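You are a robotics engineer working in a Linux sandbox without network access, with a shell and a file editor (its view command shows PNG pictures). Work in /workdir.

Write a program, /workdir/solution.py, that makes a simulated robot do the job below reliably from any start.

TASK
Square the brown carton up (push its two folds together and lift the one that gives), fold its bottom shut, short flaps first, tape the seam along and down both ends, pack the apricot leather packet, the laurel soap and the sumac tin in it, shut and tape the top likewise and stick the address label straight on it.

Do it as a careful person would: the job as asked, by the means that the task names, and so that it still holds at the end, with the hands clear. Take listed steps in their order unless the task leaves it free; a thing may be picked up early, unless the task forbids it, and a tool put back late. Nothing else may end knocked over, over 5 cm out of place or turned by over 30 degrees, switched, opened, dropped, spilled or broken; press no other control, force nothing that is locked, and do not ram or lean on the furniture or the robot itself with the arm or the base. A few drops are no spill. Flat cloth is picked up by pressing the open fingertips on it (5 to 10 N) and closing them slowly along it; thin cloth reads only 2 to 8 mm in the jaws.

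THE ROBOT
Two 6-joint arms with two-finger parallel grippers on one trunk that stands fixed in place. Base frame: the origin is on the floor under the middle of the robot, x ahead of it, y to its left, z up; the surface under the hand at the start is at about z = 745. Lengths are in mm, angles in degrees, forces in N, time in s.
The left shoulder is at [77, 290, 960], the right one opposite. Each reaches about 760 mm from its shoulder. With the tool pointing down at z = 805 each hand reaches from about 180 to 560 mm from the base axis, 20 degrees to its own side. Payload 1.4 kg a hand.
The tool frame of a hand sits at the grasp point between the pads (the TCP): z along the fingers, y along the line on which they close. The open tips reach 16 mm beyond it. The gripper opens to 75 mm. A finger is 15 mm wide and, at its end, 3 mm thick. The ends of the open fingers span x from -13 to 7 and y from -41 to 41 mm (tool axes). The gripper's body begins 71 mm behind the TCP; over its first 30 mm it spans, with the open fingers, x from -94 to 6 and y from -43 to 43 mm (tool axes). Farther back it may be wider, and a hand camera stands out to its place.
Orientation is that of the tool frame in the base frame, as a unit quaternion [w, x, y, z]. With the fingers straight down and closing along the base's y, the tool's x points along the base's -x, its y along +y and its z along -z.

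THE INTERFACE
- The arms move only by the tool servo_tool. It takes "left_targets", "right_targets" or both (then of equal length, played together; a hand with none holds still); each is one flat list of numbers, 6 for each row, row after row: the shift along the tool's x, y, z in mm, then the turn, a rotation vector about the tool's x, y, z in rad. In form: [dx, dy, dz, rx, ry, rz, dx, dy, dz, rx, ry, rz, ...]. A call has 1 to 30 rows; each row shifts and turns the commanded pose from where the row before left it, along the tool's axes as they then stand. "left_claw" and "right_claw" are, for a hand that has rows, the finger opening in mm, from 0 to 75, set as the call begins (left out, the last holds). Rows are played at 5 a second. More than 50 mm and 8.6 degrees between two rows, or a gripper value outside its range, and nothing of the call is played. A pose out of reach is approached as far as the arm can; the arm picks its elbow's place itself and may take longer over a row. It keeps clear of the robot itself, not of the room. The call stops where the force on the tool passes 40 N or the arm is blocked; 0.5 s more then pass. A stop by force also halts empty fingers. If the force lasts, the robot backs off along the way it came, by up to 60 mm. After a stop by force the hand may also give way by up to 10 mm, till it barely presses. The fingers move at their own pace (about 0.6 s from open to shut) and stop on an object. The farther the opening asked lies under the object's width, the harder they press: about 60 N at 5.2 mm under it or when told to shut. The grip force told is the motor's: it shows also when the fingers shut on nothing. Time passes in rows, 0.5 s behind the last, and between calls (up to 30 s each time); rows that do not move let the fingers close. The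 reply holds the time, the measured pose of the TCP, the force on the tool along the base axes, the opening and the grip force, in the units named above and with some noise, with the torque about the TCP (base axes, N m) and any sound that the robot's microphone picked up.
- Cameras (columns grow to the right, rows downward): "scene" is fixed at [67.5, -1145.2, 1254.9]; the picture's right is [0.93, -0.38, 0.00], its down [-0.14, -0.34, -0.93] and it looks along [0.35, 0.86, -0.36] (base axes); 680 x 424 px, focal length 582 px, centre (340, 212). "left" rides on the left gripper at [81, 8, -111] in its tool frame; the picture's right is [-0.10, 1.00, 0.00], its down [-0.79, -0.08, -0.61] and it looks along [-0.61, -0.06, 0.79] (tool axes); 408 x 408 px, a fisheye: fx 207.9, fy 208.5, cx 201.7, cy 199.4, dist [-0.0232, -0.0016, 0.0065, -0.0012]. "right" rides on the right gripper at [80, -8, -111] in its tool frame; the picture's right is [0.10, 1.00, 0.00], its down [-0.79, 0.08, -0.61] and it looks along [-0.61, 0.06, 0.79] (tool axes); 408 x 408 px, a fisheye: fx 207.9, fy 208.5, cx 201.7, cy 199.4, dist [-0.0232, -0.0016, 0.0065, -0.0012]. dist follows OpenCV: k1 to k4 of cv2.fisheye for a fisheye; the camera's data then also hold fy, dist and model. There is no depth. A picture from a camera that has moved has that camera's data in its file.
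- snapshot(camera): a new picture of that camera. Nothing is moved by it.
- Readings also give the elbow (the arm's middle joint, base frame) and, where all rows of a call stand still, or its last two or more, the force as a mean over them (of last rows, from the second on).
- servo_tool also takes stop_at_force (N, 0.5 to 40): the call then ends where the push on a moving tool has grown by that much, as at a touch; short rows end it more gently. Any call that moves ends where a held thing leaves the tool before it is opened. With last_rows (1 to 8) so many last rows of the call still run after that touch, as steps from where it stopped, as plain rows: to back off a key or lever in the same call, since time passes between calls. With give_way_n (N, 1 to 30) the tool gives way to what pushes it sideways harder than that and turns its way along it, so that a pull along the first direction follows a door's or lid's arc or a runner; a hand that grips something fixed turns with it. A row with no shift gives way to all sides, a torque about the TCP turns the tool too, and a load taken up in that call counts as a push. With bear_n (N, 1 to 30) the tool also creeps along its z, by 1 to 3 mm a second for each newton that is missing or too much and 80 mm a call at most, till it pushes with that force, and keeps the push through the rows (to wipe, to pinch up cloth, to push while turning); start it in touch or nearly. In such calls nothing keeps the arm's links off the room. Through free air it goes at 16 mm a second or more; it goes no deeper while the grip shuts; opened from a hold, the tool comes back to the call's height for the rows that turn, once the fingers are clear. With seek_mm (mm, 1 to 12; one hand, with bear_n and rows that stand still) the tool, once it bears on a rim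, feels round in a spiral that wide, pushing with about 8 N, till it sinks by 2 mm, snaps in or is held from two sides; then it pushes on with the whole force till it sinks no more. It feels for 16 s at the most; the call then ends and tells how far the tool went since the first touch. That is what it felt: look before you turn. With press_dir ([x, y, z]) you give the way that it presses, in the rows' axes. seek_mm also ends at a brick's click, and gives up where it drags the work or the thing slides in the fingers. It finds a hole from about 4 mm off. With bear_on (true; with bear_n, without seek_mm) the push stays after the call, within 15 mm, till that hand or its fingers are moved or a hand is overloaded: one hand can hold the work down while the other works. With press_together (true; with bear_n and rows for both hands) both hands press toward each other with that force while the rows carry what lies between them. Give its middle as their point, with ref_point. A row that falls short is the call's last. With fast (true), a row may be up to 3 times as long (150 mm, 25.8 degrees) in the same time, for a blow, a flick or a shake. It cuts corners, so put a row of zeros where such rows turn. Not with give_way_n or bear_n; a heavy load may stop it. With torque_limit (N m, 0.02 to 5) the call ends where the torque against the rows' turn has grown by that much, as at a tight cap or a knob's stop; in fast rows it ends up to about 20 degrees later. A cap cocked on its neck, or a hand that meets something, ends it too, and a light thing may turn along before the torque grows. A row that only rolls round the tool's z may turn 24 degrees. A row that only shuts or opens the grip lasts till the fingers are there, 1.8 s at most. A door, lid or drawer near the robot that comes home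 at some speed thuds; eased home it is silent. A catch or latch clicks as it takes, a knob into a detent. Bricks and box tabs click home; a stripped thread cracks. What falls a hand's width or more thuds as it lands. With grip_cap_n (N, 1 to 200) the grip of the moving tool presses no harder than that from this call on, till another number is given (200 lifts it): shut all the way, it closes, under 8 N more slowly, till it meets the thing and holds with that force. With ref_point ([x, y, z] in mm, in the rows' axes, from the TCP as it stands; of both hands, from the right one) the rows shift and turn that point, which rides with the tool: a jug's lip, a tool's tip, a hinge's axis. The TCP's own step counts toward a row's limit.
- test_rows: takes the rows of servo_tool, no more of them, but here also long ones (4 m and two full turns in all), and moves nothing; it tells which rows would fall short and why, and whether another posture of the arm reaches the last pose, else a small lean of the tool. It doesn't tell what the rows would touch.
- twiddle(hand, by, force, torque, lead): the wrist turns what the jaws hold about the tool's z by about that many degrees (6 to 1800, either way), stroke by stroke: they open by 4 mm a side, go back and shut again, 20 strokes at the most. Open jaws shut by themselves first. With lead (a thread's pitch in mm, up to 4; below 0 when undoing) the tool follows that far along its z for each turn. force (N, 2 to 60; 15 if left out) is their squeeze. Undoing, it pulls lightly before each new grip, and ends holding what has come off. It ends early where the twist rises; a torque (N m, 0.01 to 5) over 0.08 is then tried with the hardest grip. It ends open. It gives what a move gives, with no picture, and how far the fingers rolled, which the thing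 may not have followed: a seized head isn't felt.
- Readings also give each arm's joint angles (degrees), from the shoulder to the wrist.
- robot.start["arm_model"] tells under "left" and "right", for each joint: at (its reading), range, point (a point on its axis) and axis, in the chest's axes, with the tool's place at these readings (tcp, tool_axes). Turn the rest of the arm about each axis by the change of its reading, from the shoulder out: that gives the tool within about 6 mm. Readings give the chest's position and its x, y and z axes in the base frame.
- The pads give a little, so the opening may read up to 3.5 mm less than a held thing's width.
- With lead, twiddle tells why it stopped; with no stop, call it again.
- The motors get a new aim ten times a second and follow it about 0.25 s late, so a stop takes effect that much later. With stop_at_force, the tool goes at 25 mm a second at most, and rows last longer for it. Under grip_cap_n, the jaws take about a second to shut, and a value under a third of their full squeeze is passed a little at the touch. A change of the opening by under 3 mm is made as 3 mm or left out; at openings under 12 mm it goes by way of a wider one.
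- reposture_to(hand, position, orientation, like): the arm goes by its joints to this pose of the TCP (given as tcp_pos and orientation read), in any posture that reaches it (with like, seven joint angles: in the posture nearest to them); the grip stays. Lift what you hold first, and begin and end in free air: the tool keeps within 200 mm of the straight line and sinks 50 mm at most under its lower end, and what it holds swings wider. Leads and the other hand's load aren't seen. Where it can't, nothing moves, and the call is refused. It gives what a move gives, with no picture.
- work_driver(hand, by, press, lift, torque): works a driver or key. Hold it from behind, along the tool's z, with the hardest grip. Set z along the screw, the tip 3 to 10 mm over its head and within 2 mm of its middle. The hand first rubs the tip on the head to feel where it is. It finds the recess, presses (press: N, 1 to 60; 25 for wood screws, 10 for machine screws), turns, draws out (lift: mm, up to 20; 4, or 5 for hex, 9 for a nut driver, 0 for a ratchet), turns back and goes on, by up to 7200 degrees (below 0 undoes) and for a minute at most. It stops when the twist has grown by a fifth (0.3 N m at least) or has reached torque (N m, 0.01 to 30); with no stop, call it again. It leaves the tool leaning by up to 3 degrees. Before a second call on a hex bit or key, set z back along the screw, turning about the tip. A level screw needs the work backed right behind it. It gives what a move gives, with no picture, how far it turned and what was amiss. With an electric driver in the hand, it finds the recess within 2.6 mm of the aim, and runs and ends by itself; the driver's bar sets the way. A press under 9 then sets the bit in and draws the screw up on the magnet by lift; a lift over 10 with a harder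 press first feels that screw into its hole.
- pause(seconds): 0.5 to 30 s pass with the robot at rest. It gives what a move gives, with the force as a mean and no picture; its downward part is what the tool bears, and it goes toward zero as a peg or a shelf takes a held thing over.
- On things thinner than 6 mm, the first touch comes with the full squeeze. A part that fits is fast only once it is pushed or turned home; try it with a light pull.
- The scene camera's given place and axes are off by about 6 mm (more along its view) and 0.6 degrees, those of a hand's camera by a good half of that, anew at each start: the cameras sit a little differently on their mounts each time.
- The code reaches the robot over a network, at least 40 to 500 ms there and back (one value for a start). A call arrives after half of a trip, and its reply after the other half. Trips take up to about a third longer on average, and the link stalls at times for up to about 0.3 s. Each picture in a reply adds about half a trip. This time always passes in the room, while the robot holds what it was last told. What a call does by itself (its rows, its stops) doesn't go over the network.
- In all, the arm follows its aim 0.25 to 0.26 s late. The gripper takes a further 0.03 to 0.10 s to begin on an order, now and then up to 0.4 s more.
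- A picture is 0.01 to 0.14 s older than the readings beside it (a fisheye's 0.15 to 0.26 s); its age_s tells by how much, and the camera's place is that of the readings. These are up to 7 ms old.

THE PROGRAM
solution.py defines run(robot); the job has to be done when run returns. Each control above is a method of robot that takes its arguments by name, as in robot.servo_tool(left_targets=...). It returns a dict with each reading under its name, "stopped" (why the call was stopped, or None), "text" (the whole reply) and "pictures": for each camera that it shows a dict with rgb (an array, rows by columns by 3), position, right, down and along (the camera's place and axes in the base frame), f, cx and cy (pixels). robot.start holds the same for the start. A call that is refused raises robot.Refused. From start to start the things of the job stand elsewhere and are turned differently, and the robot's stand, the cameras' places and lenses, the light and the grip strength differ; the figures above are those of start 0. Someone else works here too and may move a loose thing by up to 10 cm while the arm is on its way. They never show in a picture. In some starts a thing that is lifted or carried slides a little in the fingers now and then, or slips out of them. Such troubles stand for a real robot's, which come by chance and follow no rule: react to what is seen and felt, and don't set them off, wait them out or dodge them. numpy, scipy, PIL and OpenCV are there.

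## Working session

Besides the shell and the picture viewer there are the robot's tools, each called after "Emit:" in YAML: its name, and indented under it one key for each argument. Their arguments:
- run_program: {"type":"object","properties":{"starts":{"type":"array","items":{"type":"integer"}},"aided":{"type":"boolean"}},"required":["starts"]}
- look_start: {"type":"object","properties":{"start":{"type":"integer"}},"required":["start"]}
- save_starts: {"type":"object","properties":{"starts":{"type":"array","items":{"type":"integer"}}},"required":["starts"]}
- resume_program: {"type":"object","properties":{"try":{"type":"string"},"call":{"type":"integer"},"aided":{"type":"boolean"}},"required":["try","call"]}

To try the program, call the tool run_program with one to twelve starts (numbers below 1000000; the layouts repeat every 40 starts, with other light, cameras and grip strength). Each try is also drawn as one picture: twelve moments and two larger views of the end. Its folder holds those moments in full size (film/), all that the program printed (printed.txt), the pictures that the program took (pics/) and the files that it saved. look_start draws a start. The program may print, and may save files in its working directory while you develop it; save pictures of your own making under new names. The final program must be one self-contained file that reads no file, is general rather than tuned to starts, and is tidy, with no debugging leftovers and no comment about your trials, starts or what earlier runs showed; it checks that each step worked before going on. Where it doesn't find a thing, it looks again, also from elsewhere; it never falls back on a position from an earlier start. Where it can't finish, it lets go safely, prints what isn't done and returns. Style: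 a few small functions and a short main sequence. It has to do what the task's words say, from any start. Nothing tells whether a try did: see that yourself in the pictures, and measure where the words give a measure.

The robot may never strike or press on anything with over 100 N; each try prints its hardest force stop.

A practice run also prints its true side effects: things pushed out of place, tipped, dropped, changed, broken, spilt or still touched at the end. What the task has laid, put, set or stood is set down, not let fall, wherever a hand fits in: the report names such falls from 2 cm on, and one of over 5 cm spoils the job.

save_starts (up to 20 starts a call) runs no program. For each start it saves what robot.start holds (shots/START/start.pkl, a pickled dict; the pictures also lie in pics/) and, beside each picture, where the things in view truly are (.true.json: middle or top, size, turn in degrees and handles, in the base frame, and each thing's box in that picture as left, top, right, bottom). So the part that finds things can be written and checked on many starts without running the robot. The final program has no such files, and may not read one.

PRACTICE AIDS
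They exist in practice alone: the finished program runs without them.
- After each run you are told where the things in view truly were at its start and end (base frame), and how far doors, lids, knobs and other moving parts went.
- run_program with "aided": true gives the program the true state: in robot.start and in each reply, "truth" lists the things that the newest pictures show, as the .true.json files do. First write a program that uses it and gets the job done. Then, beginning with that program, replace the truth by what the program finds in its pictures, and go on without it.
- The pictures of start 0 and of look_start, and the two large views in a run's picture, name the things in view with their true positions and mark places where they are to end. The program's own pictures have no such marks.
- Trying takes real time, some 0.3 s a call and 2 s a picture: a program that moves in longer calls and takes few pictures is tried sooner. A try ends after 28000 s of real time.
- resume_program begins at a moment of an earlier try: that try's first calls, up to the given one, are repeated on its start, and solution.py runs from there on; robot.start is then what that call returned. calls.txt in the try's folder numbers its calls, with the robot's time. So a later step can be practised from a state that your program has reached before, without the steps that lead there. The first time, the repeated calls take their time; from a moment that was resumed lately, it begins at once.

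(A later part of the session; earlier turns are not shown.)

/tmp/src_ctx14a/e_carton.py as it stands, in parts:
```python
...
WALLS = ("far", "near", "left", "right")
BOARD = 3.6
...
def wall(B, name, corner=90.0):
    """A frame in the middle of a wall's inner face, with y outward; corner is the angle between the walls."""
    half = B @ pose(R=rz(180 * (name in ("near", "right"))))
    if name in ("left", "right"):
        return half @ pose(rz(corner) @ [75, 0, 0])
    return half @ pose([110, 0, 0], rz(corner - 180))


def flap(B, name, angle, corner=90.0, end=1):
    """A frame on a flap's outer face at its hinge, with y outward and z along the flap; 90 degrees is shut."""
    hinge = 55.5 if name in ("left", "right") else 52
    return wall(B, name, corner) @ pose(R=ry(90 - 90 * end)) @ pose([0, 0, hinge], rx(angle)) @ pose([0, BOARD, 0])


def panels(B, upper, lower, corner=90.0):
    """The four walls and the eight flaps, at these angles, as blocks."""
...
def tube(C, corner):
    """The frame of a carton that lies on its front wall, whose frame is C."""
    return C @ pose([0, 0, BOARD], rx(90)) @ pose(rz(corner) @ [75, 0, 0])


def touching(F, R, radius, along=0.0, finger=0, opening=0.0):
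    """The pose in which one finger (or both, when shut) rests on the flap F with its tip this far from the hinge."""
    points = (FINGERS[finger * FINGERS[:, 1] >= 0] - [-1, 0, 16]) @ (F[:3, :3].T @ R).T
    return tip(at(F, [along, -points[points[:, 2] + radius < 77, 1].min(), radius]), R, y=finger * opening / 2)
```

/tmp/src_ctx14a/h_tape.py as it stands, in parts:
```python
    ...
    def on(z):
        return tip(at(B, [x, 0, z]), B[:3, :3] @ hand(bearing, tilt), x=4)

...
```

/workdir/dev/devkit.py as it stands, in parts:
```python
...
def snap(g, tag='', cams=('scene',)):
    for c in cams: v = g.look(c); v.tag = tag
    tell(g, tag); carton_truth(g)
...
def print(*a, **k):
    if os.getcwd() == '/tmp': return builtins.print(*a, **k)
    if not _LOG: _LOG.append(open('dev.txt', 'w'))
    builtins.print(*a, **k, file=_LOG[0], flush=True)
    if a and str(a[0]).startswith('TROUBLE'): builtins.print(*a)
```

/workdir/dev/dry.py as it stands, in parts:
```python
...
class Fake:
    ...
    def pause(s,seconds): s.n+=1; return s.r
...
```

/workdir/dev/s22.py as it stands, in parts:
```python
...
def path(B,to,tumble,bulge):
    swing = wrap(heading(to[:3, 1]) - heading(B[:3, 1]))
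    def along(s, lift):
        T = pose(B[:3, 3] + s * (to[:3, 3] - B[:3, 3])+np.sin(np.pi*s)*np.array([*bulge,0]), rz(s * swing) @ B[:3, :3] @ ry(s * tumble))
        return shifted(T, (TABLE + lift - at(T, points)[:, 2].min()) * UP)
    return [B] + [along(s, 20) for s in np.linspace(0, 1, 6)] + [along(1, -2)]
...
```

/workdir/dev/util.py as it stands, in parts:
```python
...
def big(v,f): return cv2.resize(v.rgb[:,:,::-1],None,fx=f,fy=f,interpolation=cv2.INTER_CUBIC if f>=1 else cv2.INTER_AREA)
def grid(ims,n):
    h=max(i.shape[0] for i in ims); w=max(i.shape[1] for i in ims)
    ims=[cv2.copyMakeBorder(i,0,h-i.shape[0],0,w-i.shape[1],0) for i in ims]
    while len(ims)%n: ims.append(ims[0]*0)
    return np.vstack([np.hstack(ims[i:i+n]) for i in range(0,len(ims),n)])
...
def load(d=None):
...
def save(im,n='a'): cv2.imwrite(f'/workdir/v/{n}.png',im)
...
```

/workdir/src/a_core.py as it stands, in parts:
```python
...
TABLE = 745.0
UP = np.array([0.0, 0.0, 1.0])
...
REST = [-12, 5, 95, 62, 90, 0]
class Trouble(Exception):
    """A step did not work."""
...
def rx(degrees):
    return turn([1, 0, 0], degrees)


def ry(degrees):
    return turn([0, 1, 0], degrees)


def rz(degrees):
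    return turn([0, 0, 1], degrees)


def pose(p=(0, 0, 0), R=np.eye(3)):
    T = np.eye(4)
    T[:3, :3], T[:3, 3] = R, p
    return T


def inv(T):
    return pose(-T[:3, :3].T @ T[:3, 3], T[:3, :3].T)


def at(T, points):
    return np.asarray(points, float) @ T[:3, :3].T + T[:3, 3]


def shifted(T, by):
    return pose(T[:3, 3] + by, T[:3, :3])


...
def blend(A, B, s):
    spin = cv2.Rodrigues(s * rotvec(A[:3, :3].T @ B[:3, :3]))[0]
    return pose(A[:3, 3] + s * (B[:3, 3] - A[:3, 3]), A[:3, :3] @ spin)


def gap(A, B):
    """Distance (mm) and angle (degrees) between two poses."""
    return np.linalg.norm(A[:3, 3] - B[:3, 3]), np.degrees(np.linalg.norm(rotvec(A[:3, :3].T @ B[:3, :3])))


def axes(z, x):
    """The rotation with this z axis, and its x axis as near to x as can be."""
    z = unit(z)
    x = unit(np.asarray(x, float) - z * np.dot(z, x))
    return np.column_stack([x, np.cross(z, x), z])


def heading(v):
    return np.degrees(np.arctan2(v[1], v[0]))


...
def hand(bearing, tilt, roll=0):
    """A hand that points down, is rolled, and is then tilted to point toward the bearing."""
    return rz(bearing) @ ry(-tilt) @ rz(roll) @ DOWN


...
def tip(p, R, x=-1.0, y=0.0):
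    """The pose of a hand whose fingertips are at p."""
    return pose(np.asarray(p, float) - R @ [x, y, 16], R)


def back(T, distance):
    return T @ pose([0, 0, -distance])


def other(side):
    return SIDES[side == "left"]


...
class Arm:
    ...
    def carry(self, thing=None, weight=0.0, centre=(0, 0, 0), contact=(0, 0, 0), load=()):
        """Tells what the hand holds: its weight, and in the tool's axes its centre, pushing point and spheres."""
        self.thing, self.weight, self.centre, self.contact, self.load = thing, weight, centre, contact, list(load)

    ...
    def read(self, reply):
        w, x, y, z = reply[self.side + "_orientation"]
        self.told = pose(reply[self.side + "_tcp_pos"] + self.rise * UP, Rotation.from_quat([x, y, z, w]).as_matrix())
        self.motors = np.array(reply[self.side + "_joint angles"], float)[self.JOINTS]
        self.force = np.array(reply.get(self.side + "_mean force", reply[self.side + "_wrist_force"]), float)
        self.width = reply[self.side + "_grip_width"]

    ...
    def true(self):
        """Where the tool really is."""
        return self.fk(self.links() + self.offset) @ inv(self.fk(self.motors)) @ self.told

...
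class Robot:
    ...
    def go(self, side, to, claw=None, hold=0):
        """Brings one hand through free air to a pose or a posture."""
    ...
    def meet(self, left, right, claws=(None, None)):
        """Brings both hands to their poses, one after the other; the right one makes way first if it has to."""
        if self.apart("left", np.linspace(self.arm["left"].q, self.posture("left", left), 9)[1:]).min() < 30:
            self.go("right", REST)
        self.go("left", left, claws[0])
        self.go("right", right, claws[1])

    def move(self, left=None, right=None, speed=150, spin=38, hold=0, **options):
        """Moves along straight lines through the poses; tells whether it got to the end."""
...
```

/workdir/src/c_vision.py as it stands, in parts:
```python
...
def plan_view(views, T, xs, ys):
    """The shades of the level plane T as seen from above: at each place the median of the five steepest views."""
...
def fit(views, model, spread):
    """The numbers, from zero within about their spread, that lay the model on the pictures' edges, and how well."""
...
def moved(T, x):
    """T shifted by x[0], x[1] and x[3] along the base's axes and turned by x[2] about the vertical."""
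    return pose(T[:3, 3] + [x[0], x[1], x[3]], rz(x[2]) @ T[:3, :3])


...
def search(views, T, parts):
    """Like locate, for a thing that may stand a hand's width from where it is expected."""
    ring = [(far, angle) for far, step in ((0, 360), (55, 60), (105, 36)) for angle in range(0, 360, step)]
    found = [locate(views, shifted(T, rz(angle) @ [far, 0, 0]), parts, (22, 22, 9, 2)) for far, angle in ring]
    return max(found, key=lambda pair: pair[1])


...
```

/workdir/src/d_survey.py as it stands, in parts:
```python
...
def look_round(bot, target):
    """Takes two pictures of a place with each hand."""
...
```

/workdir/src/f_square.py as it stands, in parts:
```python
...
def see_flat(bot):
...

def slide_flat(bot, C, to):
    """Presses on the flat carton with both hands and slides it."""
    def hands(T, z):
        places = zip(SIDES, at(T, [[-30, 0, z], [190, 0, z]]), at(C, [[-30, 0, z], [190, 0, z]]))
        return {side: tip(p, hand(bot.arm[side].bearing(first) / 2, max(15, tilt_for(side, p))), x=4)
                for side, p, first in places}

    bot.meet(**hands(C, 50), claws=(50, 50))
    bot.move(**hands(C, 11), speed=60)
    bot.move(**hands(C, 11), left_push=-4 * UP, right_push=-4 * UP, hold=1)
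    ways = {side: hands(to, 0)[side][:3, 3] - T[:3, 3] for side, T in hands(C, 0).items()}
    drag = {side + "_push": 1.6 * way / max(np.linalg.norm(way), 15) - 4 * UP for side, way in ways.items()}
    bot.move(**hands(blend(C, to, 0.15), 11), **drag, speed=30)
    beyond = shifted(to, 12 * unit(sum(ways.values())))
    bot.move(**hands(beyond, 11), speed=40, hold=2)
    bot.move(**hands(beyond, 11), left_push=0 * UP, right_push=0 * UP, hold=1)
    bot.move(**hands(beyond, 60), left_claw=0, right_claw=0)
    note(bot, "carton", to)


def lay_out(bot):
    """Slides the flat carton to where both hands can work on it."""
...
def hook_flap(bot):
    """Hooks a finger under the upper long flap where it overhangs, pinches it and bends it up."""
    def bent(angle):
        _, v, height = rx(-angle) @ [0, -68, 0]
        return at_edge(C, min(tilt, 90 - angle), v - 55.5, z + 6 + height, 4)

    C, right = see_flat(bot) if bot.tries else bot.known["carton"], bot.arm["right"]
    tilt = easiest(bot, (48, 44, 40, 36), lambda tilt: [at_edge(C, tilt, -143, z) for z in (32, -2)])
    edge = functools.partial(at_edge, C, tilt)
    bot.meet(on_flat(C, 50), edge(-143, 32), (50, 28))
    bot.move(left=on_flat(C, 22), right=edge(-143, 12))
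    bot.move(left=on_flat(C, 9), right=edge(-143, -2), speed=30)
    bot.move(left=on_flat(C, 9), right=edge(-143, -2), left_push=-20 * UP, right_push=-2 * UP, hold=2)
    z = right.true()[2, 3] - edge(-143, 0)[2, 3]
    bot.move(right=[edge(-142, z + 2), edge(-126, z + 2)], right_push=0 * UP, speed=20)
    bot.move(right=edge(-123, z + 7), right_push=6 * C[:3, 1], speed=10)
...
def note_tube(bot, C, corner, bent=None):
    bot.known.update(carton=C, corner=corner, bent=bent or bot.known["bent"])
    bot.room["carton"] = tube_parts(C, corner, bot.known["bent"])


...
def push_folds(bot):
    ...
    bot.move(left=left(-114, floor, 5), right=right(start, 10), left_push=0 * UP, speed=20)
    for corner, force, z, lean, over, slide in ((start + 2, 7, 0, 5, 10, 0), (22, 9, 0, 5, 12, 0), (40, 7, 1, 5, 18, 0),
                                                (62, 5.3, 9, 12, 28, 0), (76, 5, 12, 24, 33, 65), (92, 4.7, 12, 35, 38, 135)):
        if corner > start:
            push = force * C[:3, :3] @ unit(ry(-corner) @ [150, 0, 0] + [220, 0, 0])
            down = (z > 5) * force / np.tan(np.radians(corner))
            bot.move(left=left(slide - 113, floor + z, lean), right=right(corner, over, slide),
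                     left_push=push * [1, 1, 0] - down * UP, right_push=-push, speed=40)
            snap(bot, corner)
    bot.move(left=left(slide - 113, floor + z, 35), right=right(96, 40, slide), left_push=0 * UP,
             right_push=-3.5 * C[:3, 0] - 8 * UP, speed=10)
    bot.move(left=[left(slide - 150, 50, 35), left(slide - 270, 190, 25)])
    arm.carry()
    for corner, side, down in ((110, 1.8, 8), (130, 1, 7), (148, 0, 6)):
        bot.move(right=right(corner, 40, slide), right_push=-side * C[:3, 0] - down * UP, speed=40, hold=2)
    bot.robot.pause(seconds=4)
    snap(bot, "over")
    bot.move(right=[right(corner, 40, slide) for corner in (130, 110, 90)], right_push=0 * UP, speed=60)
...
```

```bash
cd /workdir; cat > /tmp/ed.py <<'E'
def sub(path, *pairs):
    t=open(path).read()
    for a,b in pairs:
        assert t.count(a)==1,(path,a,t.count(a))
        t=t.replace(a,b)
    open(path,'w').write(t)
E
python3 - <<'E'
import sys; sys.path.insert(0,'/tmp')
from ed import sub
sub('src/f_square.py',
('''    C, right = see_flat(bot) if bot.tries else bot.known["carton"], bot.arm["right"]
''','''    C, right = lay_out(bot), bot.arm["right"]
'''),
('''            return
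        slide_flat(bot, C, to)
        C = see_flat(bot)
''','''            break
        slide_flat(bot, C, to)
        C = see_flat(bot)
    return C
'''),
('''            snap(bot, corner)
''','''            note_tube(bot, C @ pose([slide, 0, 0]), max(start, 0.6 * corner))
'''),
)
E
cat > src/g_fold.py <<'E'


# ---------------------------------------------------------------- standing the carton up and folding its flaps

# Where the carton stands while its bottom is shut, and from then on.
PLACES = {"bottom": pose([393, -69, TABLE + 130.5], rz(12.5)), "top": pose([437, -70, TABLE + 59.3], rz(14))}


def pinch(F, skew, depth, along=0.0, camera=-1):
    """The pose of a hand that holds the flap F from above; its camera is on this side, its tips lean the other way."""
    z = ry(camera * skew) @ -UP
    return F @ tip([along, -BOARD / 2, depth], axes(z, [camera, 0, 0]))


def note_box(bot, B, upper, lower=None, corner=None):
    known = bot.known
    known.update(box=B, upper=np.array(upper, float), lower=known["lower"] if lower is None else lower,
                 corner=known["corner"] if corner is None else corner)
    bot.room["carton"] = panels(B, known["upper"], known["lower"], known["corner"])


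def box_state(bot):
    return [bot.known[key] for key in ("box", "upper", "lower", "corner")]


def see_box(bot, spread=8, bend=6):
    """Measures where the carton stands, how square it is and how its upper flaps stand.

    If it is not as expected, it is sought round about, also in the other states that a broken-off move may leave.
    """
    def measure(B, upper, lower, corner):
        x, quality = fit(views, lambda x: panels(moved(B, x), upper + x[5:], lower, corner + x[4]),
                         (spread, spread, spread / 2, 2, 4, *[bend] * 4))
        return quality, (moved(B, x), upper + x[5:], lower, corner + x[4])

    views = look_round(bot, at(bot.known["box"], [0, 0, 50]))
    best = measure(*box_state(bot))
    for B, *shape in (box_state(bot), *bot.known.get("maybe", ())):
        if best[0] < 0.39 + 0.03 * bot.tries:
            best = max(best, measure(search(views, B, panels(np.eye(4), *shape))[0], *shape), key=lambda pair: pair[0])
    if best[0] < 0.33:
        raise Trouble("the carton is not to be seen")
    note_box(bot, *best[1])
    bot.known["maybe"] = []


def stand_up(bot):
    """Takes the carton by its bent flap and stands it on its top flaps, bottom up."""
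    def holding(B, sag=0):
        return pinch(flap(B, "left", bent - sag, corner), 38, 38)

    if "box" not in bot.known:
        note_box(bot, tube(bot.known["carton"], bot.known["corner"]), (0, 0, bot.known["bent"], 0), (0, 0, 0, 0))
    (start, (_, _, bent, _), _, corner), end = box_state(bot), PLACES["bottom"]
    if start[2, 2] > 0.5:
        return
    bot.meet(back(holding(start), 70), REST, (50, None))
    bot.move(left=holding(start), speed=60)
    if bot.grip("left", 0, 6, grip_cap_n=30) < 1.5:
        raise Trouble("the bent flap is not between the fingers")
    bot.arm["left"].carry("carton", 0.8, at(inv(holding(start)), start[:3, 3]))
    bot.known["maybe"] = [box_state(bot)]
    note_box(bot, end, bot.known["upper"])
    way, turns = [], [heading(B[:3, 0]) for B in (start, end)]
    for s in np.linspace(0, 1, 9):
        B = pose(blend(start, end, s)[:3, 3] + np.sin(np.pi * s) * np.array([-40, 60, 0]),
                 rz(turns[0] + s ** 1.5 * (turns[1] - turns[0])) @ rx(90 - 90 * s))
        B[2, 3] = TABLE + 30 + np.abs(B[2, :3]) @ [114, 79, 131]
        way.append(holding(B, 4 * s))
    bot.move(left=way, speed=100, spin=25, hold=3)
    bot.move(left=shifted(holding(end, 2), 3 * UP), speed=30)
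    bot.arm["left"].carry()
    bot.move(left=shifted(holding(end), 2 * UP), hold=2)
    bot.grip("left", 40, grip_cap_n=200)
    bot.move(left=back(holding(end), 60))
    see_box(bot)
    if bot.known["box"][2, 2] < 0.5:
        raise Trouble("the carton does not stand")


def hold_flap(bot, name, skew, camera, along=0, outward=0):
    """Pinches an upper flap with the left hand, and bends it outward by this angle at least."""
    B, upper, _, corner = box_state(bot)
    angle = upper[WALLS.index(name)]
    grip = pinch(flap(B, name, min(angle, -outward) if outward else angle, corner), skew, 41, along, camera)
    if bot.arm["left"].thing != name:
        let_go(bot, "left")
        bot.meet(back(grip, 60), REST, (40, None))
        bot.move(left=grip, speed=60)
        if bot.grip("left", 0, 5) < 1.5:
            raise Trouble(f"the {name} flap is not between the fingers")
        bot.arm["left"].carry(name)


def let_go(bot, side, width=34, away=60):
    """Opens a hand that holds something, and draws it back."""
    arm = bot.arm[side]
    if arm.thing:
        arm.carry()
        bot.move(**{side: arm.goal, side + "_push": 0 * UP})
        bot.grip(side, max(width, min(arm.width + 16, 75)), grip_cap_n=200)
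        bot.move(**{side: back(arm.goal, away)})


def centre_box(bot):
    """Slides the standing carton back to its working place by a long flap, if it has strayed from there."""
    B, upper, lower, _ = box_state(bot)
    place = PLACES["top" if lower[0] > 45 else "bottom"]
    far, askew = gap(B, shifted(place, (B - place)[2, 3] * UP))
    if far > 25 or askew > 9:
        dbg("centre", B[:3, 3], heading(B[:3, 0]))
        hold_flap(bot, *(("left", 20, -1) if upper[2] < 15 else ("right", 20, 1)))
        to = pose([*place[:2, 3], B[2, 3]], place[:3, :3])
        bot.move(left=to @ inv(B) @ bot.arm["left"].goal, speed=30, spin=10, hold=3)
        note_box(bot, to, upper)
        let_go(bot, "left")
        see_box(bot)


def error(arm):
    """How far the point where the hand pushes lies from where it is meant to be."""
    return at(arm.true(), arm.contact) - at(arm.goal, arm.contact)


def bend(bot, side, name, turns, play=0):
    """Pushes a flap inward while the other hand holds the carton, keeps it there till it has set, and lets it back.

    The turns are the hand's bearing, tilt and roll at the start, half way and at the end. A short flap is pushed with
    shut fingers and folded far enough to spring back to level; a long one is pushed with one finger's pad.
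    """
    def touch(angle):
        R = B[:3, :3] @ hand(*(np.interp(angle, [0, to / 2, to], values) for values in zip(*turns)))
        slack = play * np.clip((100 - angle) / 20, -1, 1) * np.clip(angle / 15, 0, 1) * B[:3, 0]
        return shifted(touching(flap(B, name, angle, corner), R, 56, 9 * short, finger, opening), give + slack)

    def press(angle, aside=0):
        """Tells by how many degrees the flap lags, and by how far the finger has slid toward the flap's edge."""
        F = flap(B, name, angle - np.clip(lag, 0, 20), corner)
        force = np.interp(angle - start, [0, 22, 90, 155], [0, 4.6, 4.6, 3.6]) * (1 if short else 1.5)
        inward = np.interp(angle, [-10, 15, 50], [0, 1.5 if short else 3, 0])
        push = F[:3, :3] @ [aside, -force - more, outward - inward]
        if holder.thing:
            holder.contact = at(inv(holder.goal), at(touch(angle), pusher.contact))
        bot.move(**{side: touch(angle), side + "_push": push, other(side): holder.goal,
                    other(side) + "_push": -push * [0.8, 0.8, 0]}, speed=45)
        moved_by = error(holder) * [1, 1, 0] - give
        give[:] += 0.7 * moved_by
        give[:] *= 14 / max(np.linalg.norm(give), 14)
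        _, behind, beyond = (error(pusher) - moved_by) @ flap(B, name, angle, corner)[:3, :3]
        dbg(f"{angle:.0f}:{behind:.0f}/{beyond:.0f}", end=" ")
        if abs(beyond) > 32 or np.linalg.norm(moved_by) > 24:
            raise Trouble(f"the finger has slid off the {name} flap")
        return behind, beyond

    (B, upper, _, corner), k, give = box_state(bot), WALLS.index(name), np.zeros(3)
    pusher, holder, start = bot.arm[side], bot.arm[other(side)], upper[k]
    short, to, opening, finger = (True, 166 - 8 * k, 0, 0) if k < 2 else (False, 90, 50, 1 if side == "left" else -1)
    pusher.carry(contact=(-1, finger * opening / 2, 14))
    bot.go(side, back(touch(start - 10), 35), opening)
    bot.move(**{side: touch(start - 10)}, speed=60)
    angle, lag, more, outward, asides = start - 5, 0, 0, 0, itertools.cycle((2.5, -2.5, 4, -4))
    for _ in range(26):
        last, angle = angle, min(to, angle + 15 - np.clip(lag - 3, 0, 15))
        lag, slid = press(angle, next(asides) if angle < last + 6 and angle < to else 0)
        upper[k] = max(upper[k], 0.6 * (angle - max(lag, 0)))
        more = np.clip(more + 0.1 * lag, 0 if angle < 100 else -1.5, 4)
        outward = np.clip(outward - 0.1 * slid * (angle > 35), -2.5, 2.5)
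        if last == to and lag < 12:
            break
    else:
        raise Trouble(f"the {name} flap does not fold")
    bot.robot.pause(seconds=25)
    upper[k] = 0.6 * to
    note_box(bot, B, upper)
    way = [touch(angle) for angle in np.linspace(to, 0.6 * to - 12, 5)]
    bot.move(**{side: way[1], other(side): holder.goal}, left_push=0 * UP, right_push=0 * UP, speed=60)
    bot.move(**{side: way[2:] + [shifted(way[-1], 25 * UP)]}, speed=80)
    pusher.carry()
    snap(bot, "free")


def fold_short(bot):
    """Folds the two short flaps in, and looks that they stay down."""
    centre_box(bot)
    if bot.known["upper"][0] < 80:
        hold_flap(bot, "near", 46, 1, 12)
        bend(bot, "right", "far", [(8, 48, -4), (13, 19, 0), (0, 30, 0)])
    if bot.known["upper"][1] < 80:
        hold_flap(bot, "left", 20, -1, 65, 8)
        bend(bot, "right", "near", [(43, 19, -43), (27, 22, -27), (51, 13, -51)], play=4)
    let_go(bot, "left")
    see_box(bot, bend=10)
    if bot.known["upper"][:2].min() < 80:
        raise Trouble("a short flap still stands up")


def backstop(B):
    """The right hand's pose with its fingertips against the carton's right wall."""
    return tip(at(B, [0, -84, 43]), B[:3, :3] @ hand(90, 46))


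def fold_long(bot):
    """Folds the two long flaps over the short ones; they spring back half way."""
    centre_box(bot)
    if bot.known["upper"][3] < 40:
        hold_flap(bot, "left", 20, -1, 65)
        bend(bot, "right", "right", [(55, 40, -52)] * 3)
        let_go(bot, "left")
    if bot.known["upper"][2] < 40:
        B = bot.known["box"]
        clear = shifted(backstop(B), -25 * B[:3, 1])
        bot.arm["right"].carry(contact=(-6, 0, 14))
        bot.go("right", clear, 70)
        bot.move(right=backstop(B), speed=50)
        bend(bot, "left", "left", [(-55, 40, 52)] * 3)
        bot.move(right=clear)
        bot.arm["right"].carry()
    see_box(bot, bend=10)
    if bot.known["upper"][2:].min() < 40:
        raise Trouble("a long flap still stands up")
E
grep -h -A2 "^-\?[0-9]*:-\?[0-9]*/" runs/082_start2/dev.txt runs/082_start18/dev.txt runs/082_start7/dev.txt| grep "^-\?[0-9]*:" | sed 's/ free.*//' | cut -c1-200
```

```text
10:-1/-7 25:-16/-12 40:-2/-12 55:1/-6 70:-11/4 85:-9/4 100:-6/3 115:-3/2 130:-1/1 145:-0/0 160:0/1 166:1/4 166:-2/-1 166
13:5/-7 26:-5/-4 41:-1/-2 56:-3/-4 71:-4/-4 86:-2/-4 101:-1/-1 116:1/-1 131:-3/2 146:-1/2 158:-2/0 158:-2/0 192
13:2/-5 28:2/-4 43:2/-4 58:-2/-4 73:-5/-4 88:-4/-5 90:-2/-5 90:-2/-5 208
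-18:-14/5 -3:-23/10 12:-12/4 27:-6/1 42:-1/-2 57:-1/-6 72:-1/-7 87:-3/-8 90:-1/-8 90:-1/-8 227
10:-4/-3 25:-17/-8 40:-0/-5 55:3/-3 70:-10/2 85:-7/1 100:-6/-1 115:-4/-2 130:-1/-1 145:-1/-1 160:-0/-1 166:3/5 166:1/5 467
13:3/-9 28:7/-17 39:3/-16 53:-3/-12 68:-6/1 83:-4/1 98:7/2 109:-3/5 124:-6/-0 139:-4/3 154:-6/4 158:-3/4 158:-4/4 497
14:3/-8 29:0/-6 44:0/-6 59:-3/-6 74:-4/-6 89:-3/-7 90:-3/-7 90:-3/-7 513
10:-1/-6 25:3/-6 40:1/-5 55:-1/-5 70:-2/-6 85:-5/-7 90:-2/-7 90:-1/-7 532
12:-1/-4 27:-14/-8 42:-1/-8 57:-3/0 72:-9/2 87:-3/1 102:-5/0 117:-3/-1 132:0/-1 147:-1/-0 162:-1/0 166:0/7 166:-1/5 167
14:3/-6 29:-3/-6 44:2/-5 59:0/-5 74:-2/-5 89:-1/-3 104:-1/-2 119:-0/-1 134:0/2 149:-3/1 158:-3/1 158:-3/2 194
11:0/-4 26:3/-4 41:4/-4 55:-3/-3 70:-5/-3 85:-6/-4 90:-3/-4 90:-3/-4 211
-15:-11/3 0:-20/6 15:-9/-6 30:-1/-15 45:3/-15 60:-2/-14 75:-2/-14 90:-3/-11 90:-2/-8 229
```

```bash
cd /workdir/dev; cat > s42.py <<'E'
from util import *
import time
for st,ckn in ((2,'fold_bottom'),(2,'fold_top'),(12,'fold_bottom'),(13,'fold_bottom'),(14,'fold_bottom'),(18,'fold_bottom'),(31,'fold_bottom'),(2,'pack'),(14,'stand_up')):
    V,arms,_=load(f'082_start{st}')
    ck=pickle.load(open(f'/workdir/runs/082_start{st}/ck_{ckn}.pkl','rb')); n=ck['n']; K=ck['known']
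    W=[v for v in V if v.arm and v.n<=n][-4:]
    def measure(B, upper, lower, corner):
        x, quality = fit(W, lambda x: panels(moved(B, x), upper + x[5:], lower, corner + x[4]),(8, 8, 4, 2, 4, *[6] * 4))
        return quality
    out=[]; t=time.time()
    for k in (None,0,1,2,3):
        u=K['upper'].copy()
        if k is not None: u[k]=0 if u[k]>20 else (97 if k<2 else 54)
        out.append(round(measure(K['box'],u,K['lower'],K['corner']),3))
    print(st,ckn,K['upper'],out,round(time.time()-t))
E
python3 s42.py
```

```text
2 fold_bottom [101.6  94.6  55.3  53.8] [np.float64(0.455), np.float64(0.439), np.float64(0.443), np.float64(0.414), np.float64(0.381)] 4
2 fold_top [101.8  98.5  55.2  51.2] [np.float64(0.509), np.float64(0.494), np.float64(0.479), np.float64(0.434), np.float64(0.414)] 4
12 fold_bottom [101.   93.9  55.5  56.3] [np.float64(0.411), np.float64(0.396), np.float64(0.394), np.float64(0.363), np.float64(0.357)] 4
13 fold_bottom [100.7  95.1  56.5  52.9] [np.float64(0.428), np.float64(0.413), np.float64(0.414), np.float64(0.386), np.float64(0.36)] 4
14 fold_bottom [98.6 93.9 54.  50.6] [np.float64(0.398), np.float64(0.381), np.float64(0.392), np.float64(0.362), np.float64(0.356)] 4
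18 fold_bottom [99.3 95.2 55.5 54.2] [np.float64(0.413), np.float64(0.396), np.float64(0.395), np.float64(0.366), np.float64(0.36)] 4
31 fold_bottom [98.5 96.  54.8 52.6] [np.float64(0.424), np.float64(0.408), np.float64(0.426), np.float64(0.391), np.float64(0.372)] 4
2 pack [0.5 2.9 0.  4.1] [np.float64(0.48), np.float64(0.451), np.float64(0.441), np.float64(0.437), np.float64(0.433)] 3
14 stand_up [  0.4   3.6 -29.5   0.3] [np.float64(0.406), np.float64(0.385), np.float64(0.383), np.float64(0.379), np.float64(0.372)] 4
```

```bash
cd /workdir/dev; cat > s42.py <<'E'
from util import *
V,arms,_=load('082_start2')
ck=pickle.load(open('/workdir/runs/082_start2/ck_stick_label.pkl','rb')); K=ck['known']; B=K['box']
print([(v.n,v.name,getattr(v,'tag','')) for v in V if v.n>620])
W=[v for v in V if v.arm and v.n>640 and v.name=='right' and getattr(v,'tag','') in ('','inspect')]
for v in W:
    P=plan_view([v],B@pose([0,0,59]),np.arange(-100,100,4),np.arange(-70,71,10))
    print(v.n); print(np.round(np.median(P,0).T*100))
save(grid([big(v,1) for v in W],3))
E
python3 s42.py
```

```text
[(624, 'left', ''), (626, 'left', ''), (634, 'left', 'in'), (637, 'left', 'peeled'), (644, 'right', ''), (646, 'right', ''), (651, 'right', 'touch'), (653, 'right', 'down'), (658, 'scene', 'press'), (659, 'right', 'press'), (661, 'right', 'open'), (663, 'scene', 'out'), (664, 'right', 'out'), (678, 'scene', 'done'), (679, 'right', 'done'), (683, 'right', 'inspect'), (686, 'right', 'inspect'), (688, 'right', 'inspect')]
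644
[[ -1.  -1.  -1.  -1.  -1.  22.  22.  22.  22.  18.  -1.  -1.  -2.  -1.  -3.]
 [ -1.  -0.  -0.  -0.  -0.  63.  63.  63.  64.  48.  -1.  -1.  -3.  -2.  -4.]
 [ 25.  23.  23.  22.  21. -15. -17. -19. -21. -20.  12.  14.  11.   9.   7.]]
646
[[ -1.  -1.  -1.  -1.  -1.  21.  22.  21.  20.  14.  -1.  -2.  -2.  -5. -19.]
 [ -2.  -1.  -0.  -0.  -1.  53.  56.  53.  50.  32.  -2.  -1.  -2.  -8. -28.]
 [ 23.  21.  20.  19.  17. -16. -19. -17. -15. -16.  13.  12.  10.   7.   5.]]
683
[[ -11.   -3.   -2.   -2.   -2.   -2.    2.    6.    6.   -0.   -5.   -7.  -12.  -12. -100.]
 [ -17.   -4.   -3.   -1.   -2.   -2.   -2.    3.    2.   -6.  -11.  -13.  -18.  -18. -100.]
 [  34.   26.   27.   25.   24.   25.   32.   29.   27.   36.   45.   36.   38.   33. -100.]]
686
[[   0.   -1.   -1.   -0.   -0.   -0.   19.   19.   19.   -7.  -12.  -17.  -21. -100. -100.]
 [  -1.   -1.   -0.   -0.   -0.    0.   37.   36.   36.  -16.  -20.  -25.  -32. -100. -100.]
 [  -0.   13.   11.   10.    8.    5.  -18.  -18.  -19.   39.   30.    6.    3. -100. -100.]]
688
[[   4.   -1.   -1.   -0.   -1.   -1.   13.   16.   17.    2.  -20.  -20.  -21. -100. -100.]
 [  -2.   -1.   -0.   -0.   -0.   -0.   14.   24.   31.   -0.  -29.  -29.  -31. -100. -100.]
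 [  11.   19.   14.   13.   10.   10.  -14.  -21.  -26.  -21.   -0.    7.  -22. -100. -100.]]
```

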